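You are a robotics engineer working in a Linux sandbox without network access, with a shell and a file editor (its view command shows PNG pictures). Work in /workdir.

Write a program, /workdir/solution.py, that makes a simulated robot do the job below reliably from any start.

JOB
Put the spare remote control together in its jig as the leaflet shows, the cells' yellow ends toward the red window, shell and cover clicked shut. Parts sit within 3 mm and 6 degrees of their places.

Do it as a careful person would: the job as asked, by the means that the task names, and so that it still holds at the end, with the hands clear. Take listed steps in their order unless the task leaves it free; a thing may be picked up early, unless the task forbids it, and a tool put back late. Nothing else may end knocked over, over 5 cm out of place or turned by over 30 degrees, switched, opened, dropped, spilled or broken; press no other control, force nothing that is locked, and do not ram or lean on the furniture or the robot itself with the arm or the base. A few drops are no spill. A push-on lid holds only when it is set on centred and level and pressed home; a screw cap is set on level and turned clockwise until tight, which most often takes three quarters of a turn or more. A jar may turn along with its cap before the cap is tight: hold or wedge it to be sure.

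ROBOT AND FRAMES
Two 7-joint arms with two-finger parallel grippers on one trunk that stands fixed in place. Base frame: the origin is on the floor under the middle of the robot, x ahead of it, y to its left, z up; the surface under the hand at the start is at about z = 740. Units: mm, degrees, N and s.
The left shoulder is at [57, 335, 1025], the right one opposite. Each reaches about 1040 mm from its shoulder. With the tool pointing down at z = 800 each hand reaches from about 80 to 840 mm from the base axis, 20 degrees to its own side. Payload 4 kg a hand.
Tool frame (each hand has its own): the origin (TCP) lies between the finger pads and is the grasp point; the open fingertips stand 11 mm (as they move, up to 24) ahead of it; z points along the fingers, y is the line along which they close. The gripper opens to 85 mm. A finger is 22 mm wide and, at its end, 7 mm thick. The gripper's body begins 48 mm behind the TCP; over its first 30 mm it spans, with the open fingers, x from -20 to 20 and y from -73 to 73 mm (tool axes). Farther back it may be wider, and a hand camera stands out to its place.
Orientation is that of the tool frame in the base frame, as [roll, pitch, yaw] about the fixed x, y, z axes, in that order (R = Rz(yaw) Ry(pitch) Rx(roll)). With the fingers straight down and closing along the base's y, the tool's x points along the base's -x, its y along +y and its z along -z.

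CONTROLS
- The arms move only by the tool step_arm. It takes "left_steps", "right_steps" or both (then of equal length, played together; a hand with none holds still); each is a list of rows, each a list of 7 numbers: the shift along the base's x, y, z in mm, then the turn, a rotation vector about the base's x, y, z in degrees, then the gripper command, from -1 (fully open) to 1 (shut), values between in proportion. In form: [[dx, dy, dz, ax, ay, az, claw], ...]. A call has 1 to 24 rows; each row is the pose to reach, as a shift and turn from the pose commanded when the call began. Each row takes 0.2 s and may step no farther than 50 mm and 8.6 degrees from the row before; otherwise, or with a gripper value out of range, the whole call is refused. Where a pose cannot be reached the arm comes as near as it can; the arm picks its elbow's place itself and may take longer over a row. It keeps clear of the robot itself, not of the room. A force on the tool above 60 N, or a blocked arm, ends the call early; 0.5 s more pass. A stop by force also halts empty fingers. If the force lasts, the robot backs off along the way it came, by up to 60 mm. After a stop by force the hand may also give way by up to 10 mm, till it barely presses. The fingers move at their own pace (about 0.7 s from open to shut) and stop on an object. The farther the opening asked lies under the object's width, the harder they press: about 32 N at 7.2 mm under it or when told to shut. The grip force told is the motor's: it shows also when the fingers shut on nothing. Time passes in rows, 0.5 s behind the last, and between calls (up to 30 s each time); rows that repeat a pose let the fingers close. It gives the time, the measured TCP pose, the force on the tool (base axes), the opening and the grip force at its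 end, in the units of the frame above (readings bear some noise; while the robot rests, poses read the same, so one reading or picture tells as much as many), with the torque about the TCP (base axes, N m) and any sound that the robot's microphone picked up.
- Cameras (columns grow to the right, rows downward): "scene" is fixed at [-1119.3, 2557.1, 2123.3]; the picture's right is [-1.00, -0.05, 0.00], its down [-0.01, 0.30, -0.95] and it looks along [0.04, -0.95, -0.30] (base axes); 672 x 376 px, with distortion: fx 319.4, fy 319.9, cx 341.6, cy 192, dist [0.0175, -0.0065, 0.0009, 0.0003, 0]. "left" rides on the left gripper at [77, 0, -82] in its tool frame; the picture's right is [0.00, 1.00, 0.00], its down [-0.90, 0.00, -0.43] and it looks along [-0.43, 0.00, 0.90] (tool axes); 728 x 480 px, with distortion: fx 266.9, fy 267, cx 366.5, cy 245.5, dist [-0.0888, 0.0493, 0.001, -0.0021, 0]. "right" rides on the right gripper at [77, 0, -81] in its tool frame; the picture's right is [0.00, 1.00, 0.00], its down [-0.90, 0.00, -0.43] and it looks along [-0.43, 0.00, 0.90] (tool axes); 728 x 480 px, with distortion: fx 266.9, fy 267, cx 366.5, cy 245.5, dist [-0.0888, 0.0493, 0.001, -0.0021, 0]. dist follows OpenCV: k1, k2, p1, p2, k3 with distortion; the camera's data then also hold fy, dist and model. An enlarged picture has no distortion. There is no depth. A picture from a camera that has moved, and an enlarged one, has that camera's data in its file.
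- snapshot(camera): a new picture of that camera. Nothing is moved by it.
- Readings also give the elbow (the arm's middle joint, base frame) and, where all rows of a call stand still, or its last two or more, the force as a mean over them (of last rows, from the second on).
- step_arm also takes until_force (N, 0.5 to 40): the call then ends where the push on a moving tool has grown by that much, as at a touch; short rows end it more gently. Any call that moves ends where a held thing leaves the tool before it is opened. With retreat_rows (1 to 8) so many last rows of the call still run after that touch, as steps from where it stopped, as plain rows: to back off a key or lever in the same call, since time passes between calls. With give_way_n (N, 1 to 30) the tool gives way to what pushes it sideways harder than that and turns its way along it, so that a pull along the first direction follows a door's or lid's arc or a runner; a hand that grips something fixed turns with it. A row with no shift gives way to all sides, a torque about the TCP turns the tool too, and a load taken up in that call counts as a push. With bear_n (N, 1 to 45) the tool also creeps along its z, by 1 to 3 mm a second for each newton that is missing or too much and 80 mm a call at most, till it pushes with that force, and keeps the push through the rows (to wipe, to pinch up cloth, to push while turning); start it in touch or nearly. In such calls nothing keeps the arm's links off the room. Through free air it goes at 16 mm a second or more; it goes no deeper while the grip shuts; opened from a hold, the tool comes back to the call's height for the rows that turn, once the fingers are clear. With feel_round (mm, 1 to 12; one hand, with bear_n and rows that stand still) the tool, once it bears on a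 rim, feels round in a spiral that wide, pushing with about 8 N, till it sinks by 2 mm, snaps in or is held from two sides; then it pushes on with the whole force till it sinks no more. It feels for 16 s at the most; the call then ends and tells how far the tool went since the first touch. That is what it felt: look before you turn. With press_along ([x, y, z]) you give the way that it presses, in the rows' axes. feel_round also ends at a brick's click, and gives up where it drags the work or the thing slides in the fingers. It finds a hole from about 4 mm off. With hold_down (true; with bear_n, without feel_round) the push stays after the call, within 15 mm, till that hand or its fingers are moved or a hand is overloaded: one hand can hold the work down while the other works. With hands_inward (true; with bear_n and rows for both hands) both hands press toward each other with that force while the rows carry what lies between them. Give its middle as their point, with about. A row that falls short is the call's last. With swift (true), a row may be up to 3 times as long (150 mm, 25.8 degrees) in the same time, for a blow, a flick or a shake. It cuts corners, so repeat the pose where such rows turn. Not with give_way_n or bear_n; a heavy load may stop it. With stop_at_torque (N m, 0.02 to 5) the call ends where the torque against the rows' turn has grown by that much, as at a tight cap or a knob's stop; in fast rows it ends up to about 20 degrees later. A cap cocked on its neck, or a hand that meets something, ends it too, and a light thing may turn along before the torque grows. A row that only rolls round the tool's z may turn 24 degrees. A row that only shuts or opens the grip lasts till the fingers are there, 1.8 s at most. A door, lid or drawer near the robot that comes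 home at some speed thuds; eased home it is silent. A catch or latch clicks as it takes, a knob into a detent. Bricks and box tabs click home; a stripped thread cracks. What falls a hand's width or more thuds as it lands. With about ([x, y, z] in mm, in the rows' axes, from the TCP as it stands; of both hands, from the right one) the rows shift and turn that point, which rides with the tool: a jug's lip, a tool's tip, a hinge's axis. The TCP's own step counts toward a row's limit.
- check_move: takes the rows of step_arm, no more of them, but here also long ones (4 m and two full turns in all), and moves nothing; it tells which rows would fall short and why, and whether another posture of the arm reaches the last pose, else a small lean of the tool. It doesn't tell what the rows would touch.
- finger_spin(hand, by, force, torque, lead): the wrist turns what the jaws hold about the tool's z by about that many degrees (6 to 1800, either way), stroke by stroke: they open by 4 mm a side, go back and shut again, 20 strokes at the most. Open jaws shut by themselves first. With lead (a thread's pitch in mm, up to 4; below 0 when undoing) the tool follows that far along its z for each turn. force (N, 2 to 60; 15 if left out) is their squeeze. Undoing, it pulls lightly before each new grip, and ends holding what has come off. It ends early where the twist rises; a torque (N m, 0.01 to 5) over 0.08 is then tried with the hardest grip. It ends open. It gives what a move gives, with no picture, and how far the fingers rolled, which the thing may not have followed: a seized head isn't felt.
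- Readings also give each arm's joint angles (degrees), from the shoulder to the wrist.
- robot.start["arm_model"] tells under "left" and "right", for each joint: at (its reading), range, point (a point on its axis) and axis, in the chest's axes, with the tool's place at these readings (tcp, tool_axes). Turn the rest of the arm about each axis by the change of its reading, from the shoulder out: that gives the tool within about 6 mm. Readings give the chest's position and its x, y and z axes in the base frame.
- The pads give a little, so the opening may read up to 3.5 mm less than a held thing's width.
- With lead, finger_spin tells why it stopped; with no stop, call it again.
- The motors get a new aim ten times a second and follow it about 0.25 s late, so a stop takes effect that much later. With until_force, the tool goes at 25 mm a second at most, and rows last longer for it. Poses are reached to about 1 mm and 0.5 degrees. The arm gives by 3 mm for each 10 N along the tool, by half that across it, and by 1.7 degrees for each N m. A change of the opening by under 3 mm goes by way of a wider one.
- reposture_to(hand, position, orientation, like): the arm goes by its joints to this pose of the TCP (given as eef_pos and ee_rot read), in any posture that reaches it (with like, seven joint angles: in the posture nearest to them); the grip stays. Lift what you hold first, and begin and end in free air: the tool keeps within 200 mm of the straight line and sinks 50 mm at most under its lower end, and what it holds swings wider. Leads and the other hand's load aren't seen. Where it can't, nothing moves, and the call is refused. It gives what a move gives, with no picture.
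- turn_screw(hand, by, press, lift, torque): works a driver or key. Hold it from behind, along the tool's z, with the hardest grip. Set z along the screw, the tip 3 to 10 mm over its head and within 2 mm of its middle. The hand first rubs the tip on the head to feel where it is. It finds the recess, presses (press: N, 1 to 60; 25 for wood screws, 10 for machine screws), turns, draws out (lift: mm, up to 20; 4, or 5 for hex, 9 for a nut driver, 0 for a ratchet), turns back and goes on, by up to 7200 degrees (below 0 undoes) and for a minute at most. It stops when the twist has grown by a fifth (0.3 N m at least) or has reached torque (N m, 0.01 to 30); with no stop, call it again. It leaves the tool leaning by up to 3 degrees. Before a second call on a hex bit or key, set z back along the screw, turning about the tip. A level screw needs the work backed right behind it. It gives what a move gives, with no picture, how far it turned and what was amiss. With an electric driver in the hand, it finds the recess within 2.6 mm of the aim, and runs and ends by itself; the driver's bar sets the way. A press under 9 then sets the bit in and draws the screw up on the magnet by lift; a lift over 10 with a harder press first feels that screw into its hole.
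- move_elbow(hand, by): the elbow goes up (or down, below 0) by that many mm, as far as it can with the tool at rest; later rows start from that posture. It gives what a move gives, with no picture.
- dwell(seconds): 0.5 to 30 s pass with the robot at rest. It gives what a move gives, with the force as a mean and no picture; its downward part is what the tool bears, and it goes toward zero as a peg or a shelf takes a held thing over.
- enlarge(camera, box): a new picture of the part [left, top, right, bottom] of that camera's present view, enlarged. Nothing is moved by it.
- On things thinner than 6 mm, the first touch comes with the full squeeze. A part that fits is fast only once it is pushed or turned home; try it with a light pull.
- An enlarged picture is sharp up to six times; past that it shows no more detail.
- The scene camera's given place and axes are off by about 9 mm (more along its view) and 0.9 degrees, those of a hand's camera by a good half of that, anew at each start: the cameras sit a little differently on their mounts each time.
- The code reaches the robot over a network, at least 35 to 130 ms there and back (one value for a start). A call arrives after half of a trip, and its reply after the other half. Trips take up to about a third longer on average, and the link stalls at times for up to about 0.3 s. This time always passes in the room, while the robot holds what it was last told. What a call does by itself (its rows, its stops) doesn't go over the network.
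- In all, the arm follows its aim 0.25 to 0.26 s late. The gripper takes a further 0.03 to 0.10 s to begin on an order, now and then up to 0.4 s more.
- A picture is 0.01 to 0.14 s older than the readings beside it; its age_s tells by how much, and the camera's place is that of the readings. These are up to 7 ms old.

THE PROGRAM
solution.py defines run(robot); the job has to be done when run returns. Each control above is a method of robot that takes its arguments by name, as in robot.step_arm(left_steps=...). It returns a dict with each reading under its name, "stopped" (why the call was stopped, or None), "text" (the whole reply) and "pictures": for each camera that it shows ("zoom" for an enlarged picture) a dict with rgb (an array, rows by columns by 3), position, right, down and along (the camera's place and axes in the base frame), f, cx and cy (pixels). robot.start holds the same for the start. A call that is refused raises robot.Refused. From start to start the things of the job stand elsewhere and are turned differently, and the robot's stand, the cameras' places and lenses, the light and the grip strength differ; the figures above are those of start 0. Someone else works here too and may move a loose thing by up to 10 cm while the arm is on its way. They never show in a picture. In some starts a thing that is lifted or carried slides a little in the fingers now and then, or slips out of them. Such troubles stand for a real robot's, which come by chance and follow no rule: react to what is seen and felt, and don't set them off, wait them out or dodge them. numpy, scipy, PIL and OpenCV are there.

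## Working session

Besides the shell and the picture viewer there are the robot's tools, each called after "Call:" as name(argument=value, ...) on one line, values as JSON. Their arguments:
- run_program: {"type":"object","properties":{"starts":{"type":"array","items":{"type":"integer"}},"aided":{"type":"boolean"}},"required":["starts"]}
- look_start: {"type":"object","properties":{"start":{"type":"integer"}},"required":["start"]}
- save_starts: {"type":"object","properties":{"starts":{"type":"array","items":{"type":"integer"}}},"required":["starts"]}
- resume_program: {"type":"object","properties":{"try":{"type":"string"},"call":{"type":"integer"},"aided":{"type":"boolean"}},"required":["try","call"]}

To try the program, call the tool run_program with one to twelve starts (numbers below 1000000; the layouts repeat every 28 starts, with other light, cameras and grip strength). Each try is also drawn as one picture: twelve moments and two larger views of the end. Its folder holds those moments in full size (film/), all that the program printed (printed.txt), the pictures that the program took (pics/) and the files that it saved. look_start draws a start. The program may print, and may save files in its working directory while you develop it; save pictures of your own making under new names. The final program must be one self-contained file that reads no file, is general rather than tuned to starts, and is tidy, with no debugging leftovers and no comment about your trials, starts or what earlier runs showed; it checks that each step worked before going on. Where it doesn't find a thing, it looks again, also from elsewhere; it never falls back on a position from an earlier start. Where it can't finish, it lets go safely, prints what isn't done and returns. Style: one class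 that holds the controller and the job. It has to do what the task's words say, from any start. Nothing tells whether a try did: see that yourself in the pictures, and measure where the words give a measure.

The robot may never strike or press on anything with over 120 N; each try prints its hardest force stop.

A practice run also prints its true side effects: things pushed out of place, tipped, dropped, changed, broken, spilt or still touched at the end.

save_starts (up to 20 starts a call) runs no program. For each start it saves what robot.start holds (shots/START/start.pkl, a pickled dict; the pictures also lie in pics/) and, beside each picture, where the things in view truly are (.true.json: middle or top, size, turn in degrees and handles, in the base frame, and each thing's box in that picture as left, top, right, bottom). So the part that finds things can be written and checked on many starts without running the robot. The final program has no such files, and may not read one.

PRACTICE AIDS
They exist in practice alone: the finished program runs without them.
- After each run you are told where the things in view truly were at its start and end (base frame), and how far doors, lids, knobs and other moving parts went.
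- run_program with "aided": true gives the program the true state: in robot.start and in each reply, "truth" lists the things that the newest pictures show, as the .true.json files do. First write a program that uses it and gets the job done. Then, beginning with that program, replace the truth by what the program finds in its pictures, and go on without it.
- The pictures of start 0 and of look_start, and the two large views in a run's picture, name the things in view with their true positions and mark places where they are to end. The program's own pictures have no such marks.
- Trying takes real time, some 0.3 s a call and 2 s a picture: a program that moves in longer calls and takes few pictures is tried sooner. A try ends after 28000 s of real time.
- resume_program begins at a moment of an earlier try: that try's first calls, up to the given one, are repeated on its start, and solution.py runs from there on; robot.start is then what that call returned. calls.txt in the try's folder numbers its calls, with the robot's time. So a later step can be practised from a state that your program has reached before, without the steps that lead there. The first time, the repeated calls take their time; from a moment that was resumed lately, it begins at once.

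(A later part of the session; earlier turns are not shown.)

```bash
cd /workdir; cat src/g_handle.py
```

```text
    # ------------------------------------------------------------------ handling

    def settle(self, hand, goal, point=None):
        """Lets the arm come to rest at a pose, aiming off as needed. A slight turn brings a point closer still."""
        self.step(hand, [goal] * 3)
        for _ in range(3):
            miss = (goal - self.tool(hand))[:3, 3]
            self.note('miss', miss, self.now[hand + '_joint angles'][3])  #dev
            if abs(miss).max() < 0.75:
                break
            self.step(hand, [frame(np.round(np.clip(miss, -1, 1))) @ self.aim[hand]] * 3)
        for _ in range(0 if point is None else 3):
            lever = self.tool(hand)[:3, :3] @ point
            miss = (apply(goal, point) - apply(self.tool(hand), point)) * (1, 1, 0)
            if abs(miss).max() < 0.25:
                break
            turn = np.degrees(np.cross(lever, miss)) / (lever @ lever) + untwist(self.aim[hand] @ inv(goal))[3:]
            trimmed = twist(np.r_[0, 0, 0, np.clip(turn, -1.5, 1.5)]) @ goal
            trimmed[:3, 3] = self.aim[hand][:3, 3]
            self.step(hand, [trimmed] * 2)

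    def lower(self, hand, goal, force, stride=4.0):
        """Moves to a pose, gently. Tells whether a touch ended the move."""
        return self.glide(hand, goal, stride=stride, until_force=force)

    def lift(self, hand):
        self.glide(hand, self.within_reach(hand, raised(self.aim[hand], 35)), stride=10)

    def pick(self, name, move):
        """Takes a part and lifts it."""
        hand, hold, model, pose = move.hand, move.hold, MODELS[name], self.things[name]
        tool = pose @ hold.pose
        self.misses += 1
        self.use(hand)
        self.set_gap(hand, move.opening, wait=0)
        self.travel(hand, tool @ frame((0, 0, -35)))
        picture = self.shoot(hand, self.surround(model, pose, 8))
        self.keep('hover_' + name, [picture], pose)  #dev
        check = self.refit(name, [picture], pose, 1.0)
        self.note('hover', name, untwist(inv(pose) @ check.pose), check.quality)  #dev
        if check.quality < 0.2 or abs(apply(check.pose, model.corners) - apply(pose, model.corners)).max() > 3:
            raise Setback(f"the {name} is not where it was")
        if self.lower(hand, tool, 6) and norm((self.tool(hand) - tool)[:3, 3]) > 2.5:
            raise Setback(f"the fingers met something over the {name}")
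        self.settle(hand, tool)
        self.set_gap(hand, hold.width + 2.8)
        if hold.rise:    # a high grip is taken as deep as the fingers get
            self.lower(hand, raised(self.aim[hand], -hold.rise), 2, stride=1)
        self.set_gap(hand, hold.width - PARTS[name].squeeze, wait=5)
        self.note('grip', name, untwist(inv(tool) @ self.tool(hand)), self.gap(hand))  #dev
        if not -min(2.5, 0.6 * hold.width) < self.gap(hand) - hold.width < 1.2:
            self.set_gap(hand, move.opening)
            raise Setback(f"the fingers missed the {name}")
        gripped = twist(untwist(inv(self.tool(hand)) @ tool) * (1, 0, 1, 0, 1, 0)) @ inv(hold.pose)
        self.held = SimpleNamespace(name=name, hand=hand, gripped=gripped, pose=gripped, gap=self.gap(hand),
                                    upward=abs(pose[2, :3]))
        self.misses = 0
        del self.things[name]
        self.lift(hand)
        self.weigh_up()

    def weigh_up(self):
        """Measures how the part sits in the fingers: as high as it was gripped, unless it is seen to have slid."""
        held, model = self.held, MODELS[self.held.name]
        tool, closing, reaches = self.tool(held.hand), abs(held.gripped[1, :3]), (20, 14, 10, 7, 5, 4, 3, 2.5, 2)
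        picture = self.shoot(held.hand, self.surround(model, tool @ held.pose, 12))
        self.keep('held_' + held.name, [picture], tool @ held.gripped)  #dev
        doubt = np.r_[1.5 - closing - 1.3 * held.upward * (1 - closing), 0.5 + 2 * closing]
        fast = max((self.fit(model, tool @ held.gripped, [picture], doubt, reaches=reaches[first:])
                    for first in (0, 2)), key=lambda find: find.quality)
        slid = max((self.fit(model, raised(tool @ held.pose, -sunk), [picture],
                             np.r_[3 - 2.5 * closing, 1 + 4 * closing], reaches=reaches)
                    for sunk in (0, 3, 6)), key=lambda find: find.quality)
        self.note('held', held.name, untwist(inv(tool @ held.gripped) @ fast.pose), fast.quality, untwist(inv(tool @ held.gripped) @ slid.pose), slid.quality, self.gap(held.hand))  #dev
        margin = 0.02 if (fast.pose - slid.pose)[2, 3] > 1.5 else 0.15
        held.pose = inv(tool) @ (slid if slid.quality > max(0.65, fast.quality + margin) else fast).pose

    def insert(self, goal):
        """Lowers the held part into its place, feeling for the way in if it meets a rim."""
        held, hand, part, model = self.held, self.held.hand, PARTS[self.held.name], MODELS[self.held.name]
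        seat, (way, level) = self.seat(held.name), part.shove

        def tool_at(*offset):
            return seat @ frame(offset) @ inv(seat) @ goal @ inv(held.pose)

        def above(grip):
            return (self.tool(hand) @ grip - goal)[2, 3]

        def sinks_to(height, grip):
            self.lower(hand, raised(self.aim[hand], (height or -2) - above(grip)), 4, stride=1.5)
            self.note('down', held.name, (x, y), height, untwist(inv(seat) @ self.tool(hand) @ held.pose @ inv(goal) @ seat))  #dev
            return above(grip) < height + 1.6 or above(held.pose) < 2.2

        for nudges in NUDGES:
            self.travel(hand, tool_at(0, 0, part.depth + 12))
            self.weigh_up()
            foot = apply(held.pose, model.low * UP) if model.size < 130 else None
            for x, y in nudges:
                start = tool_at(x - 1.5 * way, y, part.depth + 2)
                self.glide(hand, start, stride=5)
                self.settle(hand, start, foot)
                if not way or sinks_to(level, held.pose):
                    if way:
                        self.lower(hand, frame(3.5 * way * seat[:3, 0]) @ self.aim[hand], 3, stride=0.5)
                    if sinks_to(part.drop, held.gripped if part.drop else held.pose):
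                        if part.drop and not way:
                            self.settle(hand, tool_at(0, 0, above(held.pose) + 0.5), foot)
                        return self.let_go(goal)
                self.glide(hand, raised(self.aim[hand], (start - self.aim[hand])[2, 3]), stride=5)
        raise Setback(f"the {held.name} does not go into its place")

    def put_down(self, goal):
        """Sets the held part on the bench."""
        self.travel(self.held.hand, raised(goal, 15) @ inv(self.held.pose))
        self.weigh_up()
        self.glide(self.held.hand, raised(goal, 10) @ inv(self.held.pose), stride=5)
        self.lower(self.held.hand, raised(self.aim[self.held.hand], -13), 3, stride=1.5)
        self.let_go(goal)

    def let_go(self, pose):
        held, self.held = self.held, None
        self.things[held.name] = pose
        self.set_gap(held.hand, held.gap + 6, wait=4)
        self.lift(held.hand)

    def touch(self, spots, forces, name=None, drag=None):
        """Presses on one of these spots with shut fingers, harder each time, and drags along if told to.

        Gives how far above the spot the fingers first bore.
        """
        options, body, obstacles = [], self.hand_points(0), self.obstacles(self.active, name)[1:]
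        for hand, spot, turn, lean in product(HANDS, spots, (0, 180), range(-20, 21, 5)):
            pose = spot @ frame(yaw=turn) @ DOWN @ frame(pitch=lean) @ frame((0, 0, -self.tip(0)))
            if self.reaches(hand, pose, raised(pose, 25)):
                roll = self.posture(hand, pose)[0][6] - self.now[hand + "_joint angles"][6]
                cost = abs(lean) / 5 + (hand != self.active) + abs(roll) / 200
                if drag is not None:
                    cost -= 5 * min(2, self.clearance(apply(pose, body), obstacles))
                options.append((cost, hand, pose))
        if not options:
            raise Setback("no hand reaches the place to press")
        _, hand, pose = min(options, key=lambda option: option[0])
        self.use(hand)
        self.set_gap(hand, 0, wait=0)
        self.travel(hand, raised(pose, 25))
        self.lower(hand, raised(pose, -7), forces[0], stride=2)
        tips = apply(self.tool(hand), [(-11, 0, self.tip(0)), (11, 0, self.tip(0))])
        height = tips[:, 2].min() - spots[0][2, 3]
        for force in forces[1:] if abs(height) < 2.5 else ():
            self.lower(hand, raised(pose, -3 - force / 2), force, stride=2)
        if drag is not None:
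            self.lower(hand, frame(drag - 1.5 * UP) @ self.aim[hand], 12, stride=2)
        self.glide(hand, raised(self.aim[hand], (pose - self.aim[hand])[2, 3] + 25), stride=10)
        return height

    def drag(self, name):
        """Shifts a part that the fingers can't get round, by bearing on it."""
        pose, shift, self.misses = self.things[name], self.plan_drag(name), 0
        self.note('drag', name, shift)  #dev
        model = attitude(name, pose)[0]
        top = apply(pose @ inv(model.stance), np.r_[model.middle[:2], model.high[2]])
        self.touch([frame(top, yaw) for yaw in range(0, 180, 15)], [3], name, shift)
        self.things[name] = frame(shift) @ pose
```

View /workdir/runs/031_start111/film.png

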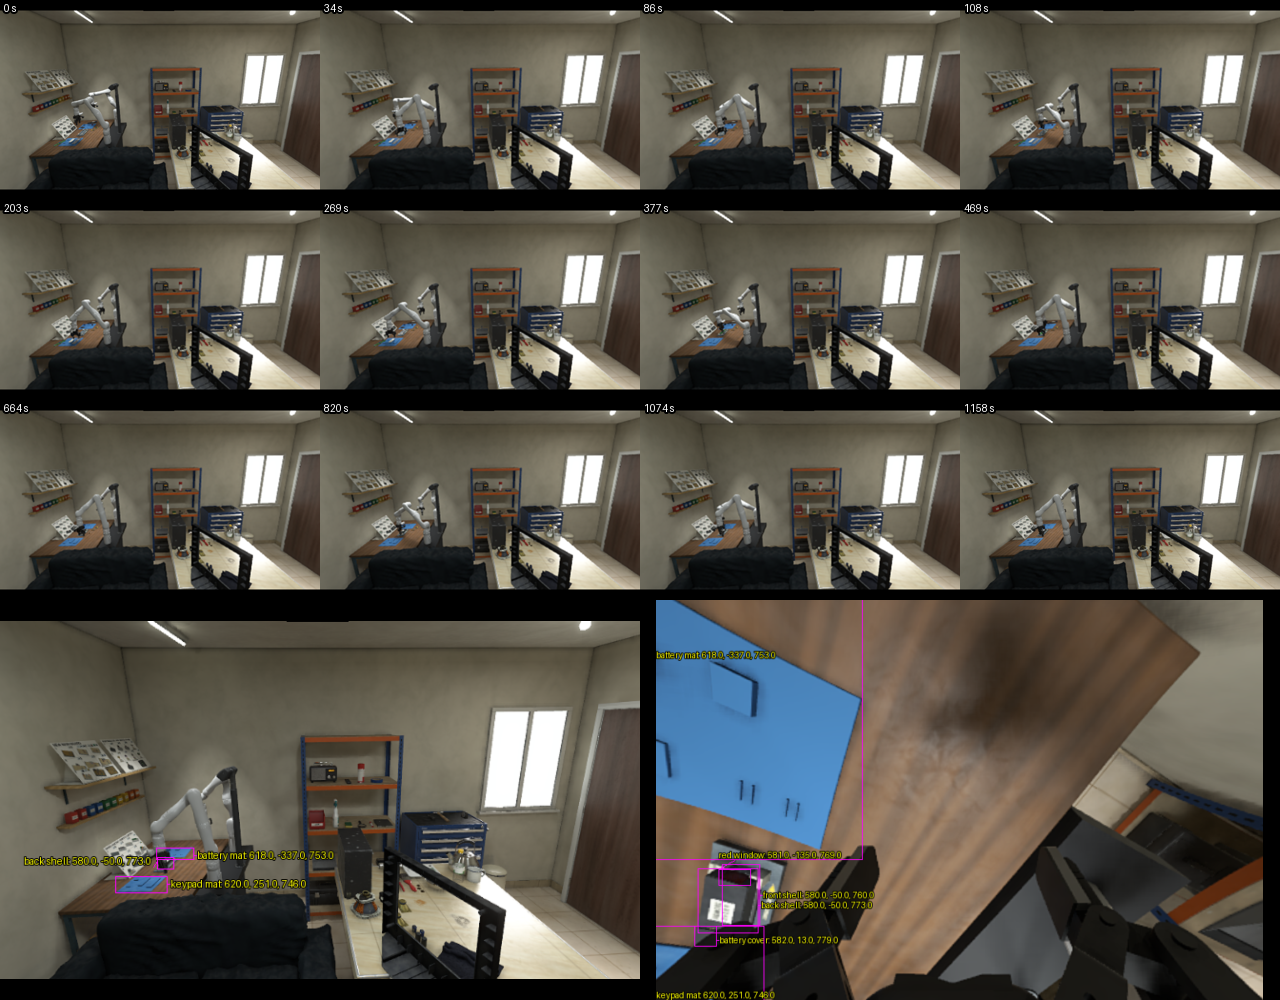

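```bash
cd /workdir; tail -60 runs/031_start111/calls.txt | cut -c1-400; ls runs/031_start111 runs/031_start111/pics | head -150
```

```text
437 1027.3 s step_arm
438 1028.3 s step_arm
439 1029.4 s step_arm
440 1030.4 s step_arm
441 1032.5 s step_arm
442 1034.1 s step_arm
443 1035.8 s step_arm
444 1037.3 s step_arm
445 1038.7 s step_arm
446 1042.9 s step_arm
447 1044.2 s step_arm
448 1045.2 s step_arm
449 1045.3 s enlarge
450 1051.1 s reposture_to
451 1052.0 s step_arm
452 1052.1 s enlarge
453 1056.0 s step_arm
454 1058.5 s reposture_to
455 1064.5 s reposture_to
456 1067.7 s step_arm
457 1067.9 s enlarge
458 1074.4 s reposture_to
459 1075.2 s step_arm
460 1075.4 s enlarge
461 1081.4 s reposture_to
462 1082.2 s step_arm
463 1082.3 s enlarge
464 1097.6 s reposture_to
465 1098.5 s step_arm
466 1098.6 s enlarge
467 1101.1 s step_arm
468 1102.3 s step_arm
469 1103.6 s step_arm
470 1105.0 s step_arm
471 1107.0 s step_arm
472 1108.5 s step_arm
473 1108.6 s enlarge
474 1111.8 s step_arm
475 1117.5 s reposture_to
476 1119.5 s step_arm
477 1119.6 s enlarge
478 1121.0 s step_arm
479 1122.3 s step_arm
480 1123.5 s step_arm
481 1125.8 s step_arm
482 1127.6 s step_arm
483 1129.1 s step_arm
484 1133.2 s step_arm
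485 1134.5 s step_arm
486 1138.4 s step_arm
487 1141.1 s step_arm
488 1142.7 s step_arm
489 1143.7 s step_arm
490 1143.9 s enlarge
491 1149.7 s reposture_to
492 1150.6 s step_arm
493 1150.7 s enlarge
494 1151.8 s step_arm
495 1155.8 s step_arm
496 1158.3 s reposture_to
runs/031_start111:
calls.txt
film
film.png
pics
printed.txt
solution.py

runs/031_start111/pics:
000_left.json
000_left.png
000_right.json
000_right.png
000_scene.json
000_scene.png
001_zoom.json
001_zoom.png
006_zoom.json
006_zoom.png
008_zoom.json
008_zoom.png
011_zoom.json
011_zoom.png
016_zoom.json
016_zoom.png
018_zoom.json
018_zoom.png
021_zoom.json
021_zoom.png
023_zoom.json
023_zoom.png
027_zoom.json
027_zoom.png
030_zoom.json
030_zoom.png
033_zoom.json
033_zoom.png
037_zoom.json
037_zoom.png
041_zoom.json
041_zoom.png
045_zoom.json
045_zoom.png
051_zoom.json
051_zoom.png
054_zoom.json
054_zoom.png
057_zoom.json
057_zoom.png
060_zoom.json
060_zoom.png
064_zoom.json
064_zoom.png
068_zoom.json
068_zoom.png
077_zoom.json
077_zoom.png
080_zoom.json
080_zoom.png
084_zoom.json
084_zoom.png
087_zoom.json
087_zoom.png
093_zoom.json
093_zoom.png
096_zoom.json
096_zoom.png
103_zoom.json
103_zoom.png
107_zoom.json
107_zoom.png
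110_zoom.json
110_zoom.png
114_zoom.json
114_zoom.png
117_zoom.json
117_zoom.png
121_zoom.json
121_zoom.png
127_zoom.json
127_zoom.png
129_zoom.json
129_zoom.png
153_zoom.json
153_zoom.png
156_zoom.json
156_zoom.png
161_zoom.json
161_zoom.png
164_zoom.json
164_zoom.png
167_zoom.json
167_zoom.png
169_zoom.json
169_zoom.png
176_zoom.json
176_zoom.png
180_zoom.json
180_zoom.png
193_zoom.json
193_zoom.png
196_zoom.json
196_zoom.png
202_zoom.json
202_zoom.png
205_zoom.json
205_zoom.png
208_zoom.json
208_zoom.png
212_zoom.json
212_zoom.png
218_zoom.json
218_zoom.png
220_zoom.json
220_zoom.png
232_zoom.json
232_zoom.png
235_zoom.json
235_zoom.png
237_zoom.json
237_zoom.png
240_zoom.json
240_zoom.png
244_zoom.json
244_zoom.png
247_zoom.json
247_zoom.png
254_zoom.json
254_zoom.png
257_zoom.json
257_zoom.png
276_zoom.json
276_zoom.png
279_zoom.json
279_zoom.png
283_zoom.json
283_zoom.png
286_zoom.json
286_zoom.png
290_zoom.json
290_zoom.png
293_zoom.json
293_zoom.png
299_zoom.json
299_zoom.png
305_zoom.json
305_zoom.png
312_zoom.json
312_zoom.png
315_zoom.json
```

```bash
cd /workdir; cat src/b_data.py src/c_motion.py
```

```text
HANDS = ("left", "right")
UP = np.array([0.0, 0.0, 1.0])
DOWN = frame(pitch=180)     # the tool pointing down, with its camera on the -x side
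TABLE_HEIGHT = 740.0        # roughly; it is measured by touch
MOUNT_DOUBT = np.array([5, 5, 12, 0.6, 0.6, 0.6])    # how far a camera may be off its given place
PATIENCE = 24               # the effort spent on one part at most: a move counts 1, a failed one 3
NUDGES = ([(0, 0), (1, 0), (-1, 0)], [(0, 0), (0, 1), (0, -1), (1.8, 0), (-1.8, 0)])    # tried when a part meets a rim

# Each colour's range of log(R / B) and of log(R * B / G^2).
COLOURS = {
    "wood": (0.4, 1.0, -0.3, 0.3), "grey": (-0.45, 0.15, -0.3, 0.3), "pale": (-0.45, 0.36, -0.3, 0.3),
    "blue": (-9, -0.55, -0.9, 0.5), "green": (-1.0, 0.35, -9, -0.42), "yellow": (0.55, 9, -9, -0.35),
    "red": (-0.4, 9, 0.4, 9),
}

POST_LINES = (
    loop((74.2, 29.5, 30), (74.2, 34.5, 30), (99, 34.5, 30), (99, 17, 30), (94, 17, 30), (94, 29.5, 30))
    + loop((74.2, 26.6, 12), (74.2, 34.5, 12), (99, 34.5, 12), (99, 17, 12), (91, 17, 12))[:-1]
    + [((x, y, 12), (x, y, top)) for x, y, top in
       ((74.2, 26.6, 27), (74.2, 34.5, 30), (99, 34.5, 30), (99, 17, 30), (91, 17, 27))])
JIG = shape(
    [(-118, 118, -50, 50, 0, 12)] + both_boxes([(-90, 90, 21.2, 26.4, 12, 16)] + both_boxes(
        [(74.2, 99, 26.6, 34.5, 12, 27), (74.2, 99, 29.5, 34.5, 27, 30),
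         (91, 99, 17, 26.6, 12, 27), (94, 99, 17, 29.5, 27, 30)], 0)),
    both_sides(both_sides(POST_LINES, 0) + [((-72, y, 16), (72, y, 16)) for y in (21.2, 26.4)])
    + loop((48, -35.3, 12), (48, -48.2, 12), (69, -41.7, 12)),
    [("yellow", 0.4, [(51, -39, 12), (51, -45, 12), (56, -42, 12), (62, -42, 12)])]
    + outline("grey", -118, 118, -50, 50, 11, 0.6), turns=(0,), level=True, base=0.0)

KEYPAD_MAT = mat(both_boxes([(45, 55, 65, 95, 5, 13)], 0), [(-40, 70, -17, 17, 5, 13), (-85, 85, -100, -60, 5, 13)])
BATTERY_MAT = mat([(43, 67, 65, 95, 5, 26), (45, 85, -18, 18, 5, 12.5), (-90, -40, 65, 95, 5, 9.5)]
                  + [(-81, -49, y - 1.2, y + 1.2, 5, 7.5) for y in (-7.5, -22.5, -67.5, -82.5)])

KEYS = [(x, y) for x in (-46, -28, -10, 8, 26, 46) for y in (-14, 0, 14) if (x, y) != (46, 0)]
FRONT_SHELL = shape(
    [(-90, 90, -26, 26, 0, 2.3), (-90, -87.8, -26, 26, 0, 7.3), (79.8, 82, -26, 26, 0, 7.3),
     (87.8, 90, -26, 26, 0, 7.3)] + both_boxes([(-90, 90, 23.5, 26, 0, 7.3), (82, 87.8, 15.8, 26, 0, 7.3)]),
    cage(-90, 90, -26, 26, 0, 7.3) + flat(-87.8, 79.8, -23.5, 23.5, 2.3) + flat(82, 87.8, -15.8, 15.8, 7.3)
    + [line for x, y in KEYS for line in ring(x + 16, y, 2.3, 4.2)],
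    outline("grey", -90, 90, -26, 26, 7) + outline("light", -90, 90, -26, 26, 7, 2), base=13.0)

KEYPAD = shape(
    [(-58, 57, -21.5, 21.5, 6, 7.3)] + [(x - 3, x + 3, y - 3, y + 3, 0, 6) for x, y in KEYS],
    flat(-58, 57, -21.5, 21.5, 7.3) + [line for x, y in KEYS for line in ring(x, y, 7.5, 2.3)],
    outline("grey", -58, 57, -21.5, 21.5, 7.3) + outline("light", -58, 57, -21.5, 21.5, 7.3, 2), base=13.0)

BOARD = shape(
    [(-82.5, 82.5, -22.5, 22.5, 0, 1.6), (-7.6, 7.6, -5.8, 5.8, 1.6, 13.6)],
    flat(-82.5, 82.5, -22.5, 22.5, 1.6) + cage(-7.6, 7.6, -5.8, 5.8, 1.6, 13.6) + flat(27, 45, -3.8, 3.8, 3),
    outline("green", -82.5, 82.5, -22.5, 22.5, 1.6), base=10.0)

WINDOW = shape([(-2.4, 2.4, -15, 15, 0, 21)], cage(-2.4, 2.4, -15, 15, 0, 21),
               [("red", 1, spread(0, 0, -14, 14, 2, 20))]
               + [("red", -0.5, outline("red", -2.4, 2.4, -15, 15, z)[1][2]) for z in (0, 21)], turns=(0,), base=5.0)

BACK_SHELL = shape(
    [(-32, 90, -26, 26, 17, 19.3), (-32, -30, -26, 26, 0, 17), (88, 90, -26, 26, 0, 17), (-90, -32, -26, 26, 0, 2),
     (-90, -87.8, -23.2, 23.2, 0, 16.5), (-81, -35.5, -1.1, 1.1, 0, 8.8)]
    + both_boxes([(-90, -32, 17.5, 26, 0, 12.3), (-32, 90, 24, 26, 0, 17)]),
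    flat(-30, 90, -26, 26, 19.3) + flat(-90, 90, -26, 26, 0) + flat(-5.3, 45, -15.2, 15.2, 19.4)
    + both_sides([((-88, 26, 12.3), (-32, 26, 12.3)), ((90, 26, 0), (90, 26, 19.3))])
    + [((-90, -23, 16.5), (-90, 23, 16.5))],
    outline("grey", -90, 90, -26, 26, 14)
    + [("light", 1.5, spread(-2, 42, -13, 13, 19.3)), ("light", -1.5, spread(52, 85, -20, 20, 19.3))])

COILS = np.array([(x, side * 8.8 + radius * np.cos(a), 7 + radius * np.sin(a)) for side in (-1, 1)
                  for x, radius in ((1.6, 3.2), (2.8, 2.7), (4, 2.2)) for a in (0, 0.8, 1.6, 2.4, 3.2)])
SPRING = shape(
    [(-0.4, 0.4, -15.5, 15.5, 0, 13.5)] + both_boxes([(0.4, 2.4, 5.3, 12.3, 3.5, 10.5), (2.4, 4.7, 8, 9.6, 6.2, 7.8)]),
    cage(-0.4, 0.4, -15.5, 15.5, 0, 13.5),
    [("brass", 1, spread(0, 0, -15, 15, 0.6, 13.2, 3)), ("brass", -1, along(cage(-2, 2, -17, 17, -1.5, 15), 2)[0]),
     ("brass", -0.8, np.vstack([spread(0, 0, y, y + 12, 3, 11, 4) for y in (-33, 21)])),
     ("steel", 0.5, COILS), ("steel", -0.4, COILS * (-1, 1, 1))],
    tint="brass", bulk=spread(-0.4, 4.7, -15.5, 15.5, 0, 13.5, 4))

CELL = shape(
    [(-24.5, 24.2, -7, 7, -7, 7)],
    both_sides([((-24, 7, 0), (24, 7, 0))])
    + [((x, 7 * np.cos(a), 7 * np.sin(a)), (x, 7 * np.cos(a + 0.4), 7 * np.sin(a + 0.4)))
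       for x in (-24.5, 9.8, 24.2) for a in np.arange(0.17, 2.6, 0.4)],
    [("yellow", 0.5, spread(11, 23, -5.5, 5.5, 0, step=4)), ("green", 0.5, spread(-23, 8, -5.5, 5.5, 0, step=4)),
     ("yellow", -0.5, outline("yellow", 8, 25.5, -7, 7, 0)[1][2]),
     ("green", -0.5, outline("green", -24.5, 12, -7, 7, 0)[1][2])], turns=(0,), round=True, base=9.0)

COVER = shape(
    [(-30, 30, -26, 26, 5, 7)] + both_boxes([(-30, 30, 24, 26, 0, 7)]),
    flat(-30, 30, -26, 26, 7) + both_sides([((-30, 26, 0), (30, 26, 0))])
    + [((x, y, 0), (x, y, 7)) for x in (-30, 30) for y in (-26, 26)],
    outline("grey", -30, 30, -26, 26, 6, 0.5) + outline("light", -30, 30, -26, 26, 6, -0.5)
    + [("busy", 0.3, spread(-5, 5, -9, 9, 7, step=4)),
       ("plain", 0.5, np.vstack([along(flat(-x, x, -y, y, 7), 6)[0] for x, y in ((13, 17), (19, 17), (25, 21))]))],
    turns=(0, 90))

COVER_ON_ITS_BACK = shape(
    [(-30, 30, -26, 26, 0, 2)] + both_boxes([(-30, 30, 24, 26, 0, 7)]),
    flat(-30, 30, -24, 24, 2) + both_sides([((-30, y, z), (30, y, z)) for y, z in ((24, 7), (26, 7), (26, 0))]),
    outline("grey", -30, 30, -26, 26, 3, 0.5) + outline("light", -30, 30, -26, 26, 3, -0.5)
    + [("plain", 0.4, spread(-5, 5, -9, 9, 2, step=4)), ("plain", 0.4, spread(-24, 24, -16, 16, 2))],
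    turns=(0, 90), stance=frame((0, 0, 7), pitch=180))

LEAFLET_FOOT = np.vstack([spread(-205, 205, y, y, 1.3 * y, step=25) for y in (4, 12)])
LEAFLET_ENDS = np.vstack([spread(x, x, 0, 14, 0) for x in (-228, -216, 216, 228)])
LEAFLET = shape(
    [(-210, 210, y, 193, 0, 1.45 * y + 30) for y in range(0, 180, 12)], flat(-210, 210, 0, 193, 0),
    [("pale", 1, LEAFLET_FOOT), ("pale", -0.7, spread(-205, 205, -12, -5, 0, step=30)), ("pale", -0.3, LEAFLET_ENDS),
     ("light", 1, LEAFLET_FOOT), ("light", -1, LEAFLET_ENDS)],
    turns=(0,), level=True, base=0.0)

# In the order in which they are sought: what is found is blanked out for those that follow.
MODELS = {
    "jig": JIG, "leaflet": LEAFLET, "front shell": FRONT_SHELL, "back shell": BACK_SHELL, "keypad": KEYPAD,
    "board": BOARD, "cover": COVER, "first cell": CELL, "second cell": CELL, "window": WINDOW, "spring": SPRING,
    "keypad mat": KEYPAD_MAT, "battery mat": BATTERY_MAT,
}
GREY = ("front shell", "back shell", "keypad", "cover")
SMALL = ("window", "spring")
MATS = ("keypad mat", "battery mat")
FALLEN = {"window": [fallen(WINDOW, 90)], "cover": [COVER_ON_ITS_BACK],
          "spring": [fallen(SPRING, 90), fallen(SPRING, -90, ("steel", 0.4, COILS), ("brass", -0.4, COILS))]}


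def attitude(name, pose):
    """The model, upright or fallen, that suits a part's pose, and the nearest level pose of that model."""
    model = min([MODELS[name]] + FALLEN.get(name, []), key=lambda model: tilt_of(pose @ inv(model.stance)))
    pose = pose @ inv(model.stance)
    return model, frame(apply(pose, model.middle), heading(pose[:3, 0])) @ frame(-model.middle)


def grips_of(entries, rise, cost=0.0):
    """Each entry is the direction of the pads, the place of the fingertips on a part, and its width there.

    Each grip comes a second time, higher up, for when something low is in the way.
    """
    return [SimpleNamespace(turn=turn, at=np.add(at, (0, 0, up)), width=width, rise=up, cost=cost + 2.5 * (up > 0))
            for turn, at, width in entries for up in (0, rise)]


def part(host, seat, grips, spare, depth, sure, rise=3.2, **more):
    """How a part is fitted: the thing it goes into, its place in that thing's frame, and how it is held.

    A spare grip serves only to bring the part nearer. Depth is how far above its place the part can
    first touch anything, and drop how far above it the fingers have to let go. A shove is the direction
    along x and the height in which the part is slid against a wall on its way down. A find that
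    scores as much as sure is taken without looking further.
    """
    more = dict(turns=(0,), slides=(0,), squeeze=10.0, drop=0.0, shove=(0, 0), presses=(), clicks=False,
                force=15.0) | more
    return SimpleNamespace(host=host, seat=frame(seat), grips=grips_of(grips, rise), spare=grips_of(spare, rise, 3),
                           depth=depth, sure=sure, **more)


def cell(side, drop):
    return part("back shell", (-57.3, side * 8.8, 9), [(0, (0, 0, -2.5), 14)], [(90, (0.4, 0, -4), 49.8)], 17.5, 0.6,
                rise=1.5, slides=(0, -8, 8, -15, 15, -22, 22), drop=drop, shove=(1, 15), presses=[(0, 0, 7)],
                clicks=True)


# In the order of the leaflet.
PARTS = {
    "front shell": part("jig", (0, 0, 16.4), [(0, (0, 0, 0.8), 52)], [], 14, 0.8, slides=(0, -20, 20, -45, 45)),
    "keypad": part("front shell", (16, 0, -3.7), [(0, (0, 0, 2.5), 43)], [], 11, 0.82,
                   slides=(0, -15, 15, -30, 30, -45, 45), drop=8.8, squeeze=5.0, presses=[(0, 0, 7.3)]),
    "board": part("front shell", (-4, 0, 3.8), [(0, (0, 0, 4), 11.6), (90, (0, 0, 4), 15.2)], [], 4, 0.62,
                  presses=[(0, 0, 13.6)]),
    "window": part("front shell", (85, 0, 2.3), [(90, (0, 0, 11), 4.8)], [(0, (0, 0, 10), 30)], 5, 0.68,
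                   turns=(0, 180), presses=[(0, 0, 21)]),
    "back shell": part("front shell", (0, 0, 7.3), [(0, (8, 0, 5), 52)], [(90, (-88.9, 0, 9.8), 2.2)], 16, 0.6,
                       slides=(0, -20, 20, 40), presses=[(0, 0, 19.3), (60, 0, 19.3)], clicks=True, force=35.0),
    "spring": part("back shell", (-87.3, 0, 2), [(90, (2.1, 0, 6.5), 5.4)], [(0, (2.1, 0, 5), 31)], 15, 0.52,
                   rise=1.5, drop=8.3, shove=(-1, 8.3)),
    "first cell": cell(1, 6.3),
    "second cell": cell(-1, 9.7),
    "cover": part("back shell", (-60, 0, 12.3), [(0, (0, 0, 1.5), 52)], [(90, (0, 0, 1.5), 60)], 7, 0.84,
                  turns=(0, 180), slides=(0, -12, 12), presses=[(0, 0, 7)], clicks=True, force=35.0),
}


class Setback(Exception):
    """A step did not go as planned and has to be tried again."""


class Slip(Setback):
    """A part has left the fingers."""


class RemoteAssembly:
    """Controls the two arms and does the job."""

    def __init__(self, robot):
        self.robot = robot
        self.now = robot.start
        self.claw = dict.fromkeys(HANDS, -1.0)
        self.aim = {hand: self.tool(hand) for hand in HANDS}    # the poses last commanded
        self.table = TABLE_HEIGHT
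        self.lens, self.balance, self.mount, self.arm = {}, {}, {}, {}
        for hand in HANDS:
            picture = robot.start["pictures"][hand]
            camera = frame(picture["position"])
            axes = np.column_stack([picture["right"], picture["down"], picture["along"]])
            camera[:3, :3] = Rotation.from_matrix(axes).as_matrix()
            self.mount[hand] = inv(self.tool(hand)) @ camera
            self.lens[hand], self.balance[hand] = picture, self.white_balance(picture["rgb"])
            model = robot.start["arm_model"][hand]
            joints = np.array(model["point"])
            self.arm[hand] = SimpleNamespace(
                shoulder=np.r_[joints[0, :2], joints[1, 2]] + robot.start["chest position"],
                upper=norm(joints[3] - joints[1]), fore=norm(joints[5] - joints[3]),
                wrist=norm(model["tcp"] - joints[5]), sense=-np.sign(model["axis"][0][2]))
        self.active = "right"    # the hand at work; the other one is parked
        self.bench = np.inf, -np.inf    # the span of y that the bench is known to cover; a wall may follow
        self.things = {}     # where each thing was last measured
        self.held = None
        self.places = {name: part.seat for name, part in PARTS.items()}    # in the frames of their hosts
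        self.fitted = []
        self.suspect = None    # a fitted part that may have been upset, or may be in the way of the next
        self.misses = 0        # failed grips in a row
        self.effort = dict.fromkeys(PARTS, 0)
        self.clicks = 0      # snaps heard, less those heard to come undone

    # ------------------------------------------------------------------ moving

    def tool(self, hand):
        roll, pitch, yaw = self.now[hand + "_ee_rot"]
        return frame(self.now[hand + "_eef_pos"], yaw, pitch, roll)

    def gap(self, hand):
        return self.now[hand + "_finger_gap"]

    @staticmethod
    def tip(gap):
        """How far the fingertips stand ahead of the TCP at this opening."""
        return np.sqrt(57.15 ** 2 - (gap / 2 - 5.4) ** 2) - 32.6

    def posture(self, hand, pose):
        """Joint angles that reach the pose with the elbow up, and the length the arm has to spare."""
        arm, along = self.arm[hand], pose[:3, 2]
        wrist = pose[:3, 3] - arm.wrist * along - arm.shoulder
        spare = arm.upper + arm.fore - norm(wrist)
        span = np.clip(norm(wrist), abs(arm.upper - arm.fore) + 0.1, arm.upper + arm.fore - 0.1)
        bend = np.arccos((span ** 2 - arm.upper ** 2 - arm.fore ** 2) / (2 * arm.upper * arm.fore))
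        lift = np.arccos(wrist[2] / norm(wrist)) - np.arcsin(arm.fore * np.sin(bend) / span)
        out = np.r_[wrist[:2], 0] / norm(wrist[:2])
        forearm = np.sin(lift + bend) * out + np.cos(lift + bend) * UP
        hinge = np.cross(forearm, along)
        return np.array([
            -arm.sense * heading(out), np.degrees(lift), 0, np.degrees(bend),
            arm.sense * angle_about(forearm, np.cross(UP, out), hinge),
            np.degrees(np.arccos(np.clip(forearm @ along, -1, 1))),
            arm.sense * angle_about(along, -hinge, pose[:3, 1])]), spare

    def reaches(self, hand, *poses):
        for pose in poses:
            angles, spare = self.posture(hand, pose)
            if (spare < 9 or angles[3] > 135 or abs(angles[4]) > 70 or not 14 < angles[5] < 108
                    or abs(angles[6]) > 158):
                return False
        return True

    def strain(self, hand, pose):
        """A cost for poses near full stretch, where the arm is less exact."""
        return (max(0, 45 - self.posture(hand, pose)[1]) / 16) ** 2

    def line(self, hand, start, goal, stride):
        """Poses along a straight line, rolling the way round that the wrist allows."""
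        lean = np.cross(start[:3, 2], goal[:3, 2])
        lean *= np.degrees(np.arctan2(norm(lean), start[:3, 2] @ goal[:3, 2])) / (norm(lean) + 1e-12)
        leaned = twist(np.r_[0, 0, 0, lean])[:3, :3] @ start[:3, 0]
        roll = angle_about(goal[:3, 2], leaned, goal[:3, 0])
        wrist_turn = self.posture(hand, goal)[0][6] - self.posture(hand, start)[0][6]
        roll += 360 * round((self.arm[hand].sense * wrist_turn - roll) / 360)
        shift = goal[:3, 3] - start[:3, 3]
        count = int(max(norm(shift) / stride, np.hypot(roll, norm(lean)) / 8.2)) + 1
        poses = []
        for part in np.arange(1, count + 1) / count:
            pose = twist(np.r_[0, 0, 0, lean * part]) @ start @ frame(yaw=roll * part)
            pose[:3, 3] = start[:3, 3] + shift * part
            poses.append(pose)
        return poses

    def step(self, hand, poses, **options):
        """Plays these poses as rows. Tells whether they were ended by the touch asked for."""
        aim = self.aim[hand]
        rows = [[*(pose - aim)[:3, 3].tolist(), *untwist(pose @ inv(aim))[3:].tolist(), self.claw[hand]]
                for pose in poses]
        return self.heed(hand, poses[-1], self.robot.step_arm(**{hand + "_steps": rows}, **options))

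    def heed(self, hand, aim, reply):
        """Takes in the reply to a move. Any stop but a touch that was asked for is a setback."""
        self.now, stopped, held = reply, reply["stopped"], self.held
        self.aim[hand] = self.tool(hand) if stopped else aim
        sounds = " ".join(re.findall(r"heard:(.*)", reply["text"]))
        self.clicks += sounds.count("snap") - sounds.count("pop")
        if held and self.gap(held.hand) < held.gap - min(3, 0.6 * held.gap):
            pose, self.held = self.tool(held.hand) @ held.pose, None
            self.things[held.name] = raised(pose, -self.height_over_support(held.name, pose))
            raise Slip("it slipped from the fingers")
        if stopped and "as much as was asked" not in stopped:
            raise Setback(stopped)
        return bool(stopped)

    def glide(self, hand, *goals, stride=45.0, **options):
        """Moves through these poses in straight lines. The arm's aim is in whole millimetres."""
        poses = [self.aim[hand]]
        for goal in goals:
            if norm(untwist(inv(poses[-1]) @ goal)) > 2.5 or len(goals) == 1:
                poses += self.line(hand, poses[-1], frame(np.round(goal[:3, 3]) - goal[:3, 3]) @ goal, stride)
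        return any(self.step(hand, poses[first:first + 24], **options) for first in range(1, len(poses), 24))

    def repose(self, hand, pose):
        """Goes to the pose by the joints, ending with the elbow up; in parts if it can't be done at once."""
        pose = frame(np.round(pose[:3, 3]) - pose[:3, 3]) @ pose
        orientation = Rotation.from_matrix(pose[:3, :3]).as_euler("xyz", degrees=True)
        try:
            self.heed(hand, pose, self.robot.reposture_to(
                hand=hand, position=pose[:3, 3].tolist(), orientation=orientation.tolist(),
                like=self.posture(hand, pose)[0].tolist()))
        except self.robot.Refused:
            way = self.line(hand, self.aim[hand], pose, 45)
            self.note('refused', len(way))  #dev
            if len(way) <= 8:
                self.step(hand, way)
            else:
                self.repose(hand, way[len(way) // 2])
                self.repose(hand, pose)

    def set_gap(self, hand, gap, wait=3):
        self.claw[hand] = float(np.clip(1 - gap / 42.5, -1, 1))
        if wait:
            self.step(hand, [self.aim[hand]] * wait)

    def within_reach(self, hand, pose):
        """The pose, drawn in toward the shoulder as far as the arm needs."""
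        inward = np.r_[(self.arm[hand].shoulder - pose[:3, 3])[:2], 0]
        while self.posture(hand, pose)[1] < 6:
            pose = frame(2 * inward / norm(inward)) @ pose
        return pose

    def routes(self, hand, start, goal):
        """Ways to a pose, the plainest first. The wrist rolls on the spot between a way's two legs."""
        def rolled(pose, like):
            turn = self.posture(hand, like)[0][6] - self.posture(hand, pose)[0][6]
            return pose @ frame(yaw=self.arm[hand].sense * turn)

        for height in (0, 78, 95, 140):
            first, last = [self.within_reach(hand, raised(pose, max(0, self.table + height - pose[2, 3])))
                           for pose in (start, goal)]
            if abs(self.posture(hand, start)[0][6] - self.posture(hand, goal)[0][6]) < 35:
                yield [first, last, goal], []
            middle = (first[:3, 3] + last[:3, 3]) / 2
            hub = frame((min(middle[0] - 60, 560), max(middle[1], self.bench[0] + 170), middle[2])) @ DOWN
            for spot in (first, last) + (hub,) * (height > 0):
                yield [first, rolled(spot, first)], [rolled(spot, last), last, goal]

    def room_along(self, hand, poses, body, obstacles):
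        """The least clearance on the way through these poses."""
        way = [pose for a, b in zip(poses, poses[1:]) for pose in self.line(hand, a, b, 20)]
        if min(self.posture(hand, pose)[1] for pose in way) < 1:
            return -np.inf
        return min(self.clearance(apply(pose, body), obstacles) for pose in way)

    def travel(self, hand, goal):
        """Goes to a pose through free air. Long rolls go by the joints, as rows would swing the elbow out."""
        self.use(hand)
        start, obstacles = self.tool(hand), self.obstacles(hand)
        body = self.hand_points(max(self.gap(hand), 42.5 * (1 - self.claw[hand])))
        if self.held:
            body = np.vstack([body, apply(self.held.pose, MODELS[self.held.name].hull)])
        wanted = min(15, *[self.clearance(apply(pose, body), obstacles) - 2 for pose in (start, goal)])
        best, most = None, -np.inf
        for there, on in self.routes(hand, start, goal):
            room = self.room_along(hand, [start] + there + on, body, obstacles)
            if room > most:
                best, most = (there, on), room
            if room >= wanted:
                break
        if most < min(wanted, 2):
            raise Setback("there is no free way for the hand")
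        stride = 25 if self.held else 45
        self.glide(hand, *best[0], stride=stride)
        if best[1]:
            self.repose(hand, best[1][0])
            self.glide(hand, *best[1][1:], stride=stride)
        if abs(self.now[hand + "_joint angles"][2]) > 16:
            self.repose(hand, goal)

    def rest_pose(self, hand):
        x, y, _ = self.arm[hand].shoulder
        return frame((x + 300, max(1.35 * y, self.bench[0] + 130), self.table + 200), -90) @ DOWN

    def use(self, hand):
        """Makes room for this hand by parking the other."""
        if self.active != hand:
            self.park(self.active)
        self.active = hand

    def park(self, hand):
        """Takes the hand back to its side."""
        rest, turn = self.rest_pose(hand), self.now[hand + "_joint angles"][6]
        self.travel(hand, rest @ frame(yaw=self.arm[hand].sense * (turn - self.posture(hand, rest)[0][6])))
```

```bash
cd /workdir; ls runs/031_start111/pics | grep png | tail -14; cat tools/show.py; python3 tools/show.py tmp/v.png 500 'runs/031_start111/pics/46[36]_zoom.png' 'runs/031_start111/pics/47[37]_zoom.png' 'runs/031_start111/pics/49[03]_zoom.png'
```

```text
466_zoom.png
471_zoom.png
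479_zoom.png
481_zoom.png
497_zoom.png
500_zoom.png
505_zoom.png
509_zoom.png
512_zoom.png
515_zoom.png
522_zoom.png
526_zoom.png
540_zoom.png
543_zoom.png
# show.py out.png width glob... : montage of saved pictures
exec(open('/workdir/tools/dev.py').read())
W=int(sys.argv[2]); ims=[]
for g in sys.argv[3:]:
    for f in sorted(glob.glob('/workdir/runs/'+g+'.pkl')):
        for p in pics_of(f):
            im=cv2.resize((255*np.clip(p.image/np.percentile(p.image,99),0,1)**.55).astype(np.uint8),(W,int(W*.66)),interpolation=cv2.INTER_AREA)
            cv2.putText(im,f.split('runs/')[1][:-4],(4,12),0,.4,(255,0,0)); ims.append(im)
n=max(1,1500//W); ims+=[ims[0]*0]*(-len(ims)%n)
cv2.imwrite(sys.argv[1],np.vstack([np.hstack(ims[k:k+n]) for k in range(0,len(ims),n)])[...,::-1])Traceback (most recent call last):
  File "/workdir/tools/show.py", line 9, in <module>
    n=max(1,1500//W); ims+=[ims[0]*0]*(-len(ims)%n)
                            ~~~^^^
IndexError: list index out of range
```

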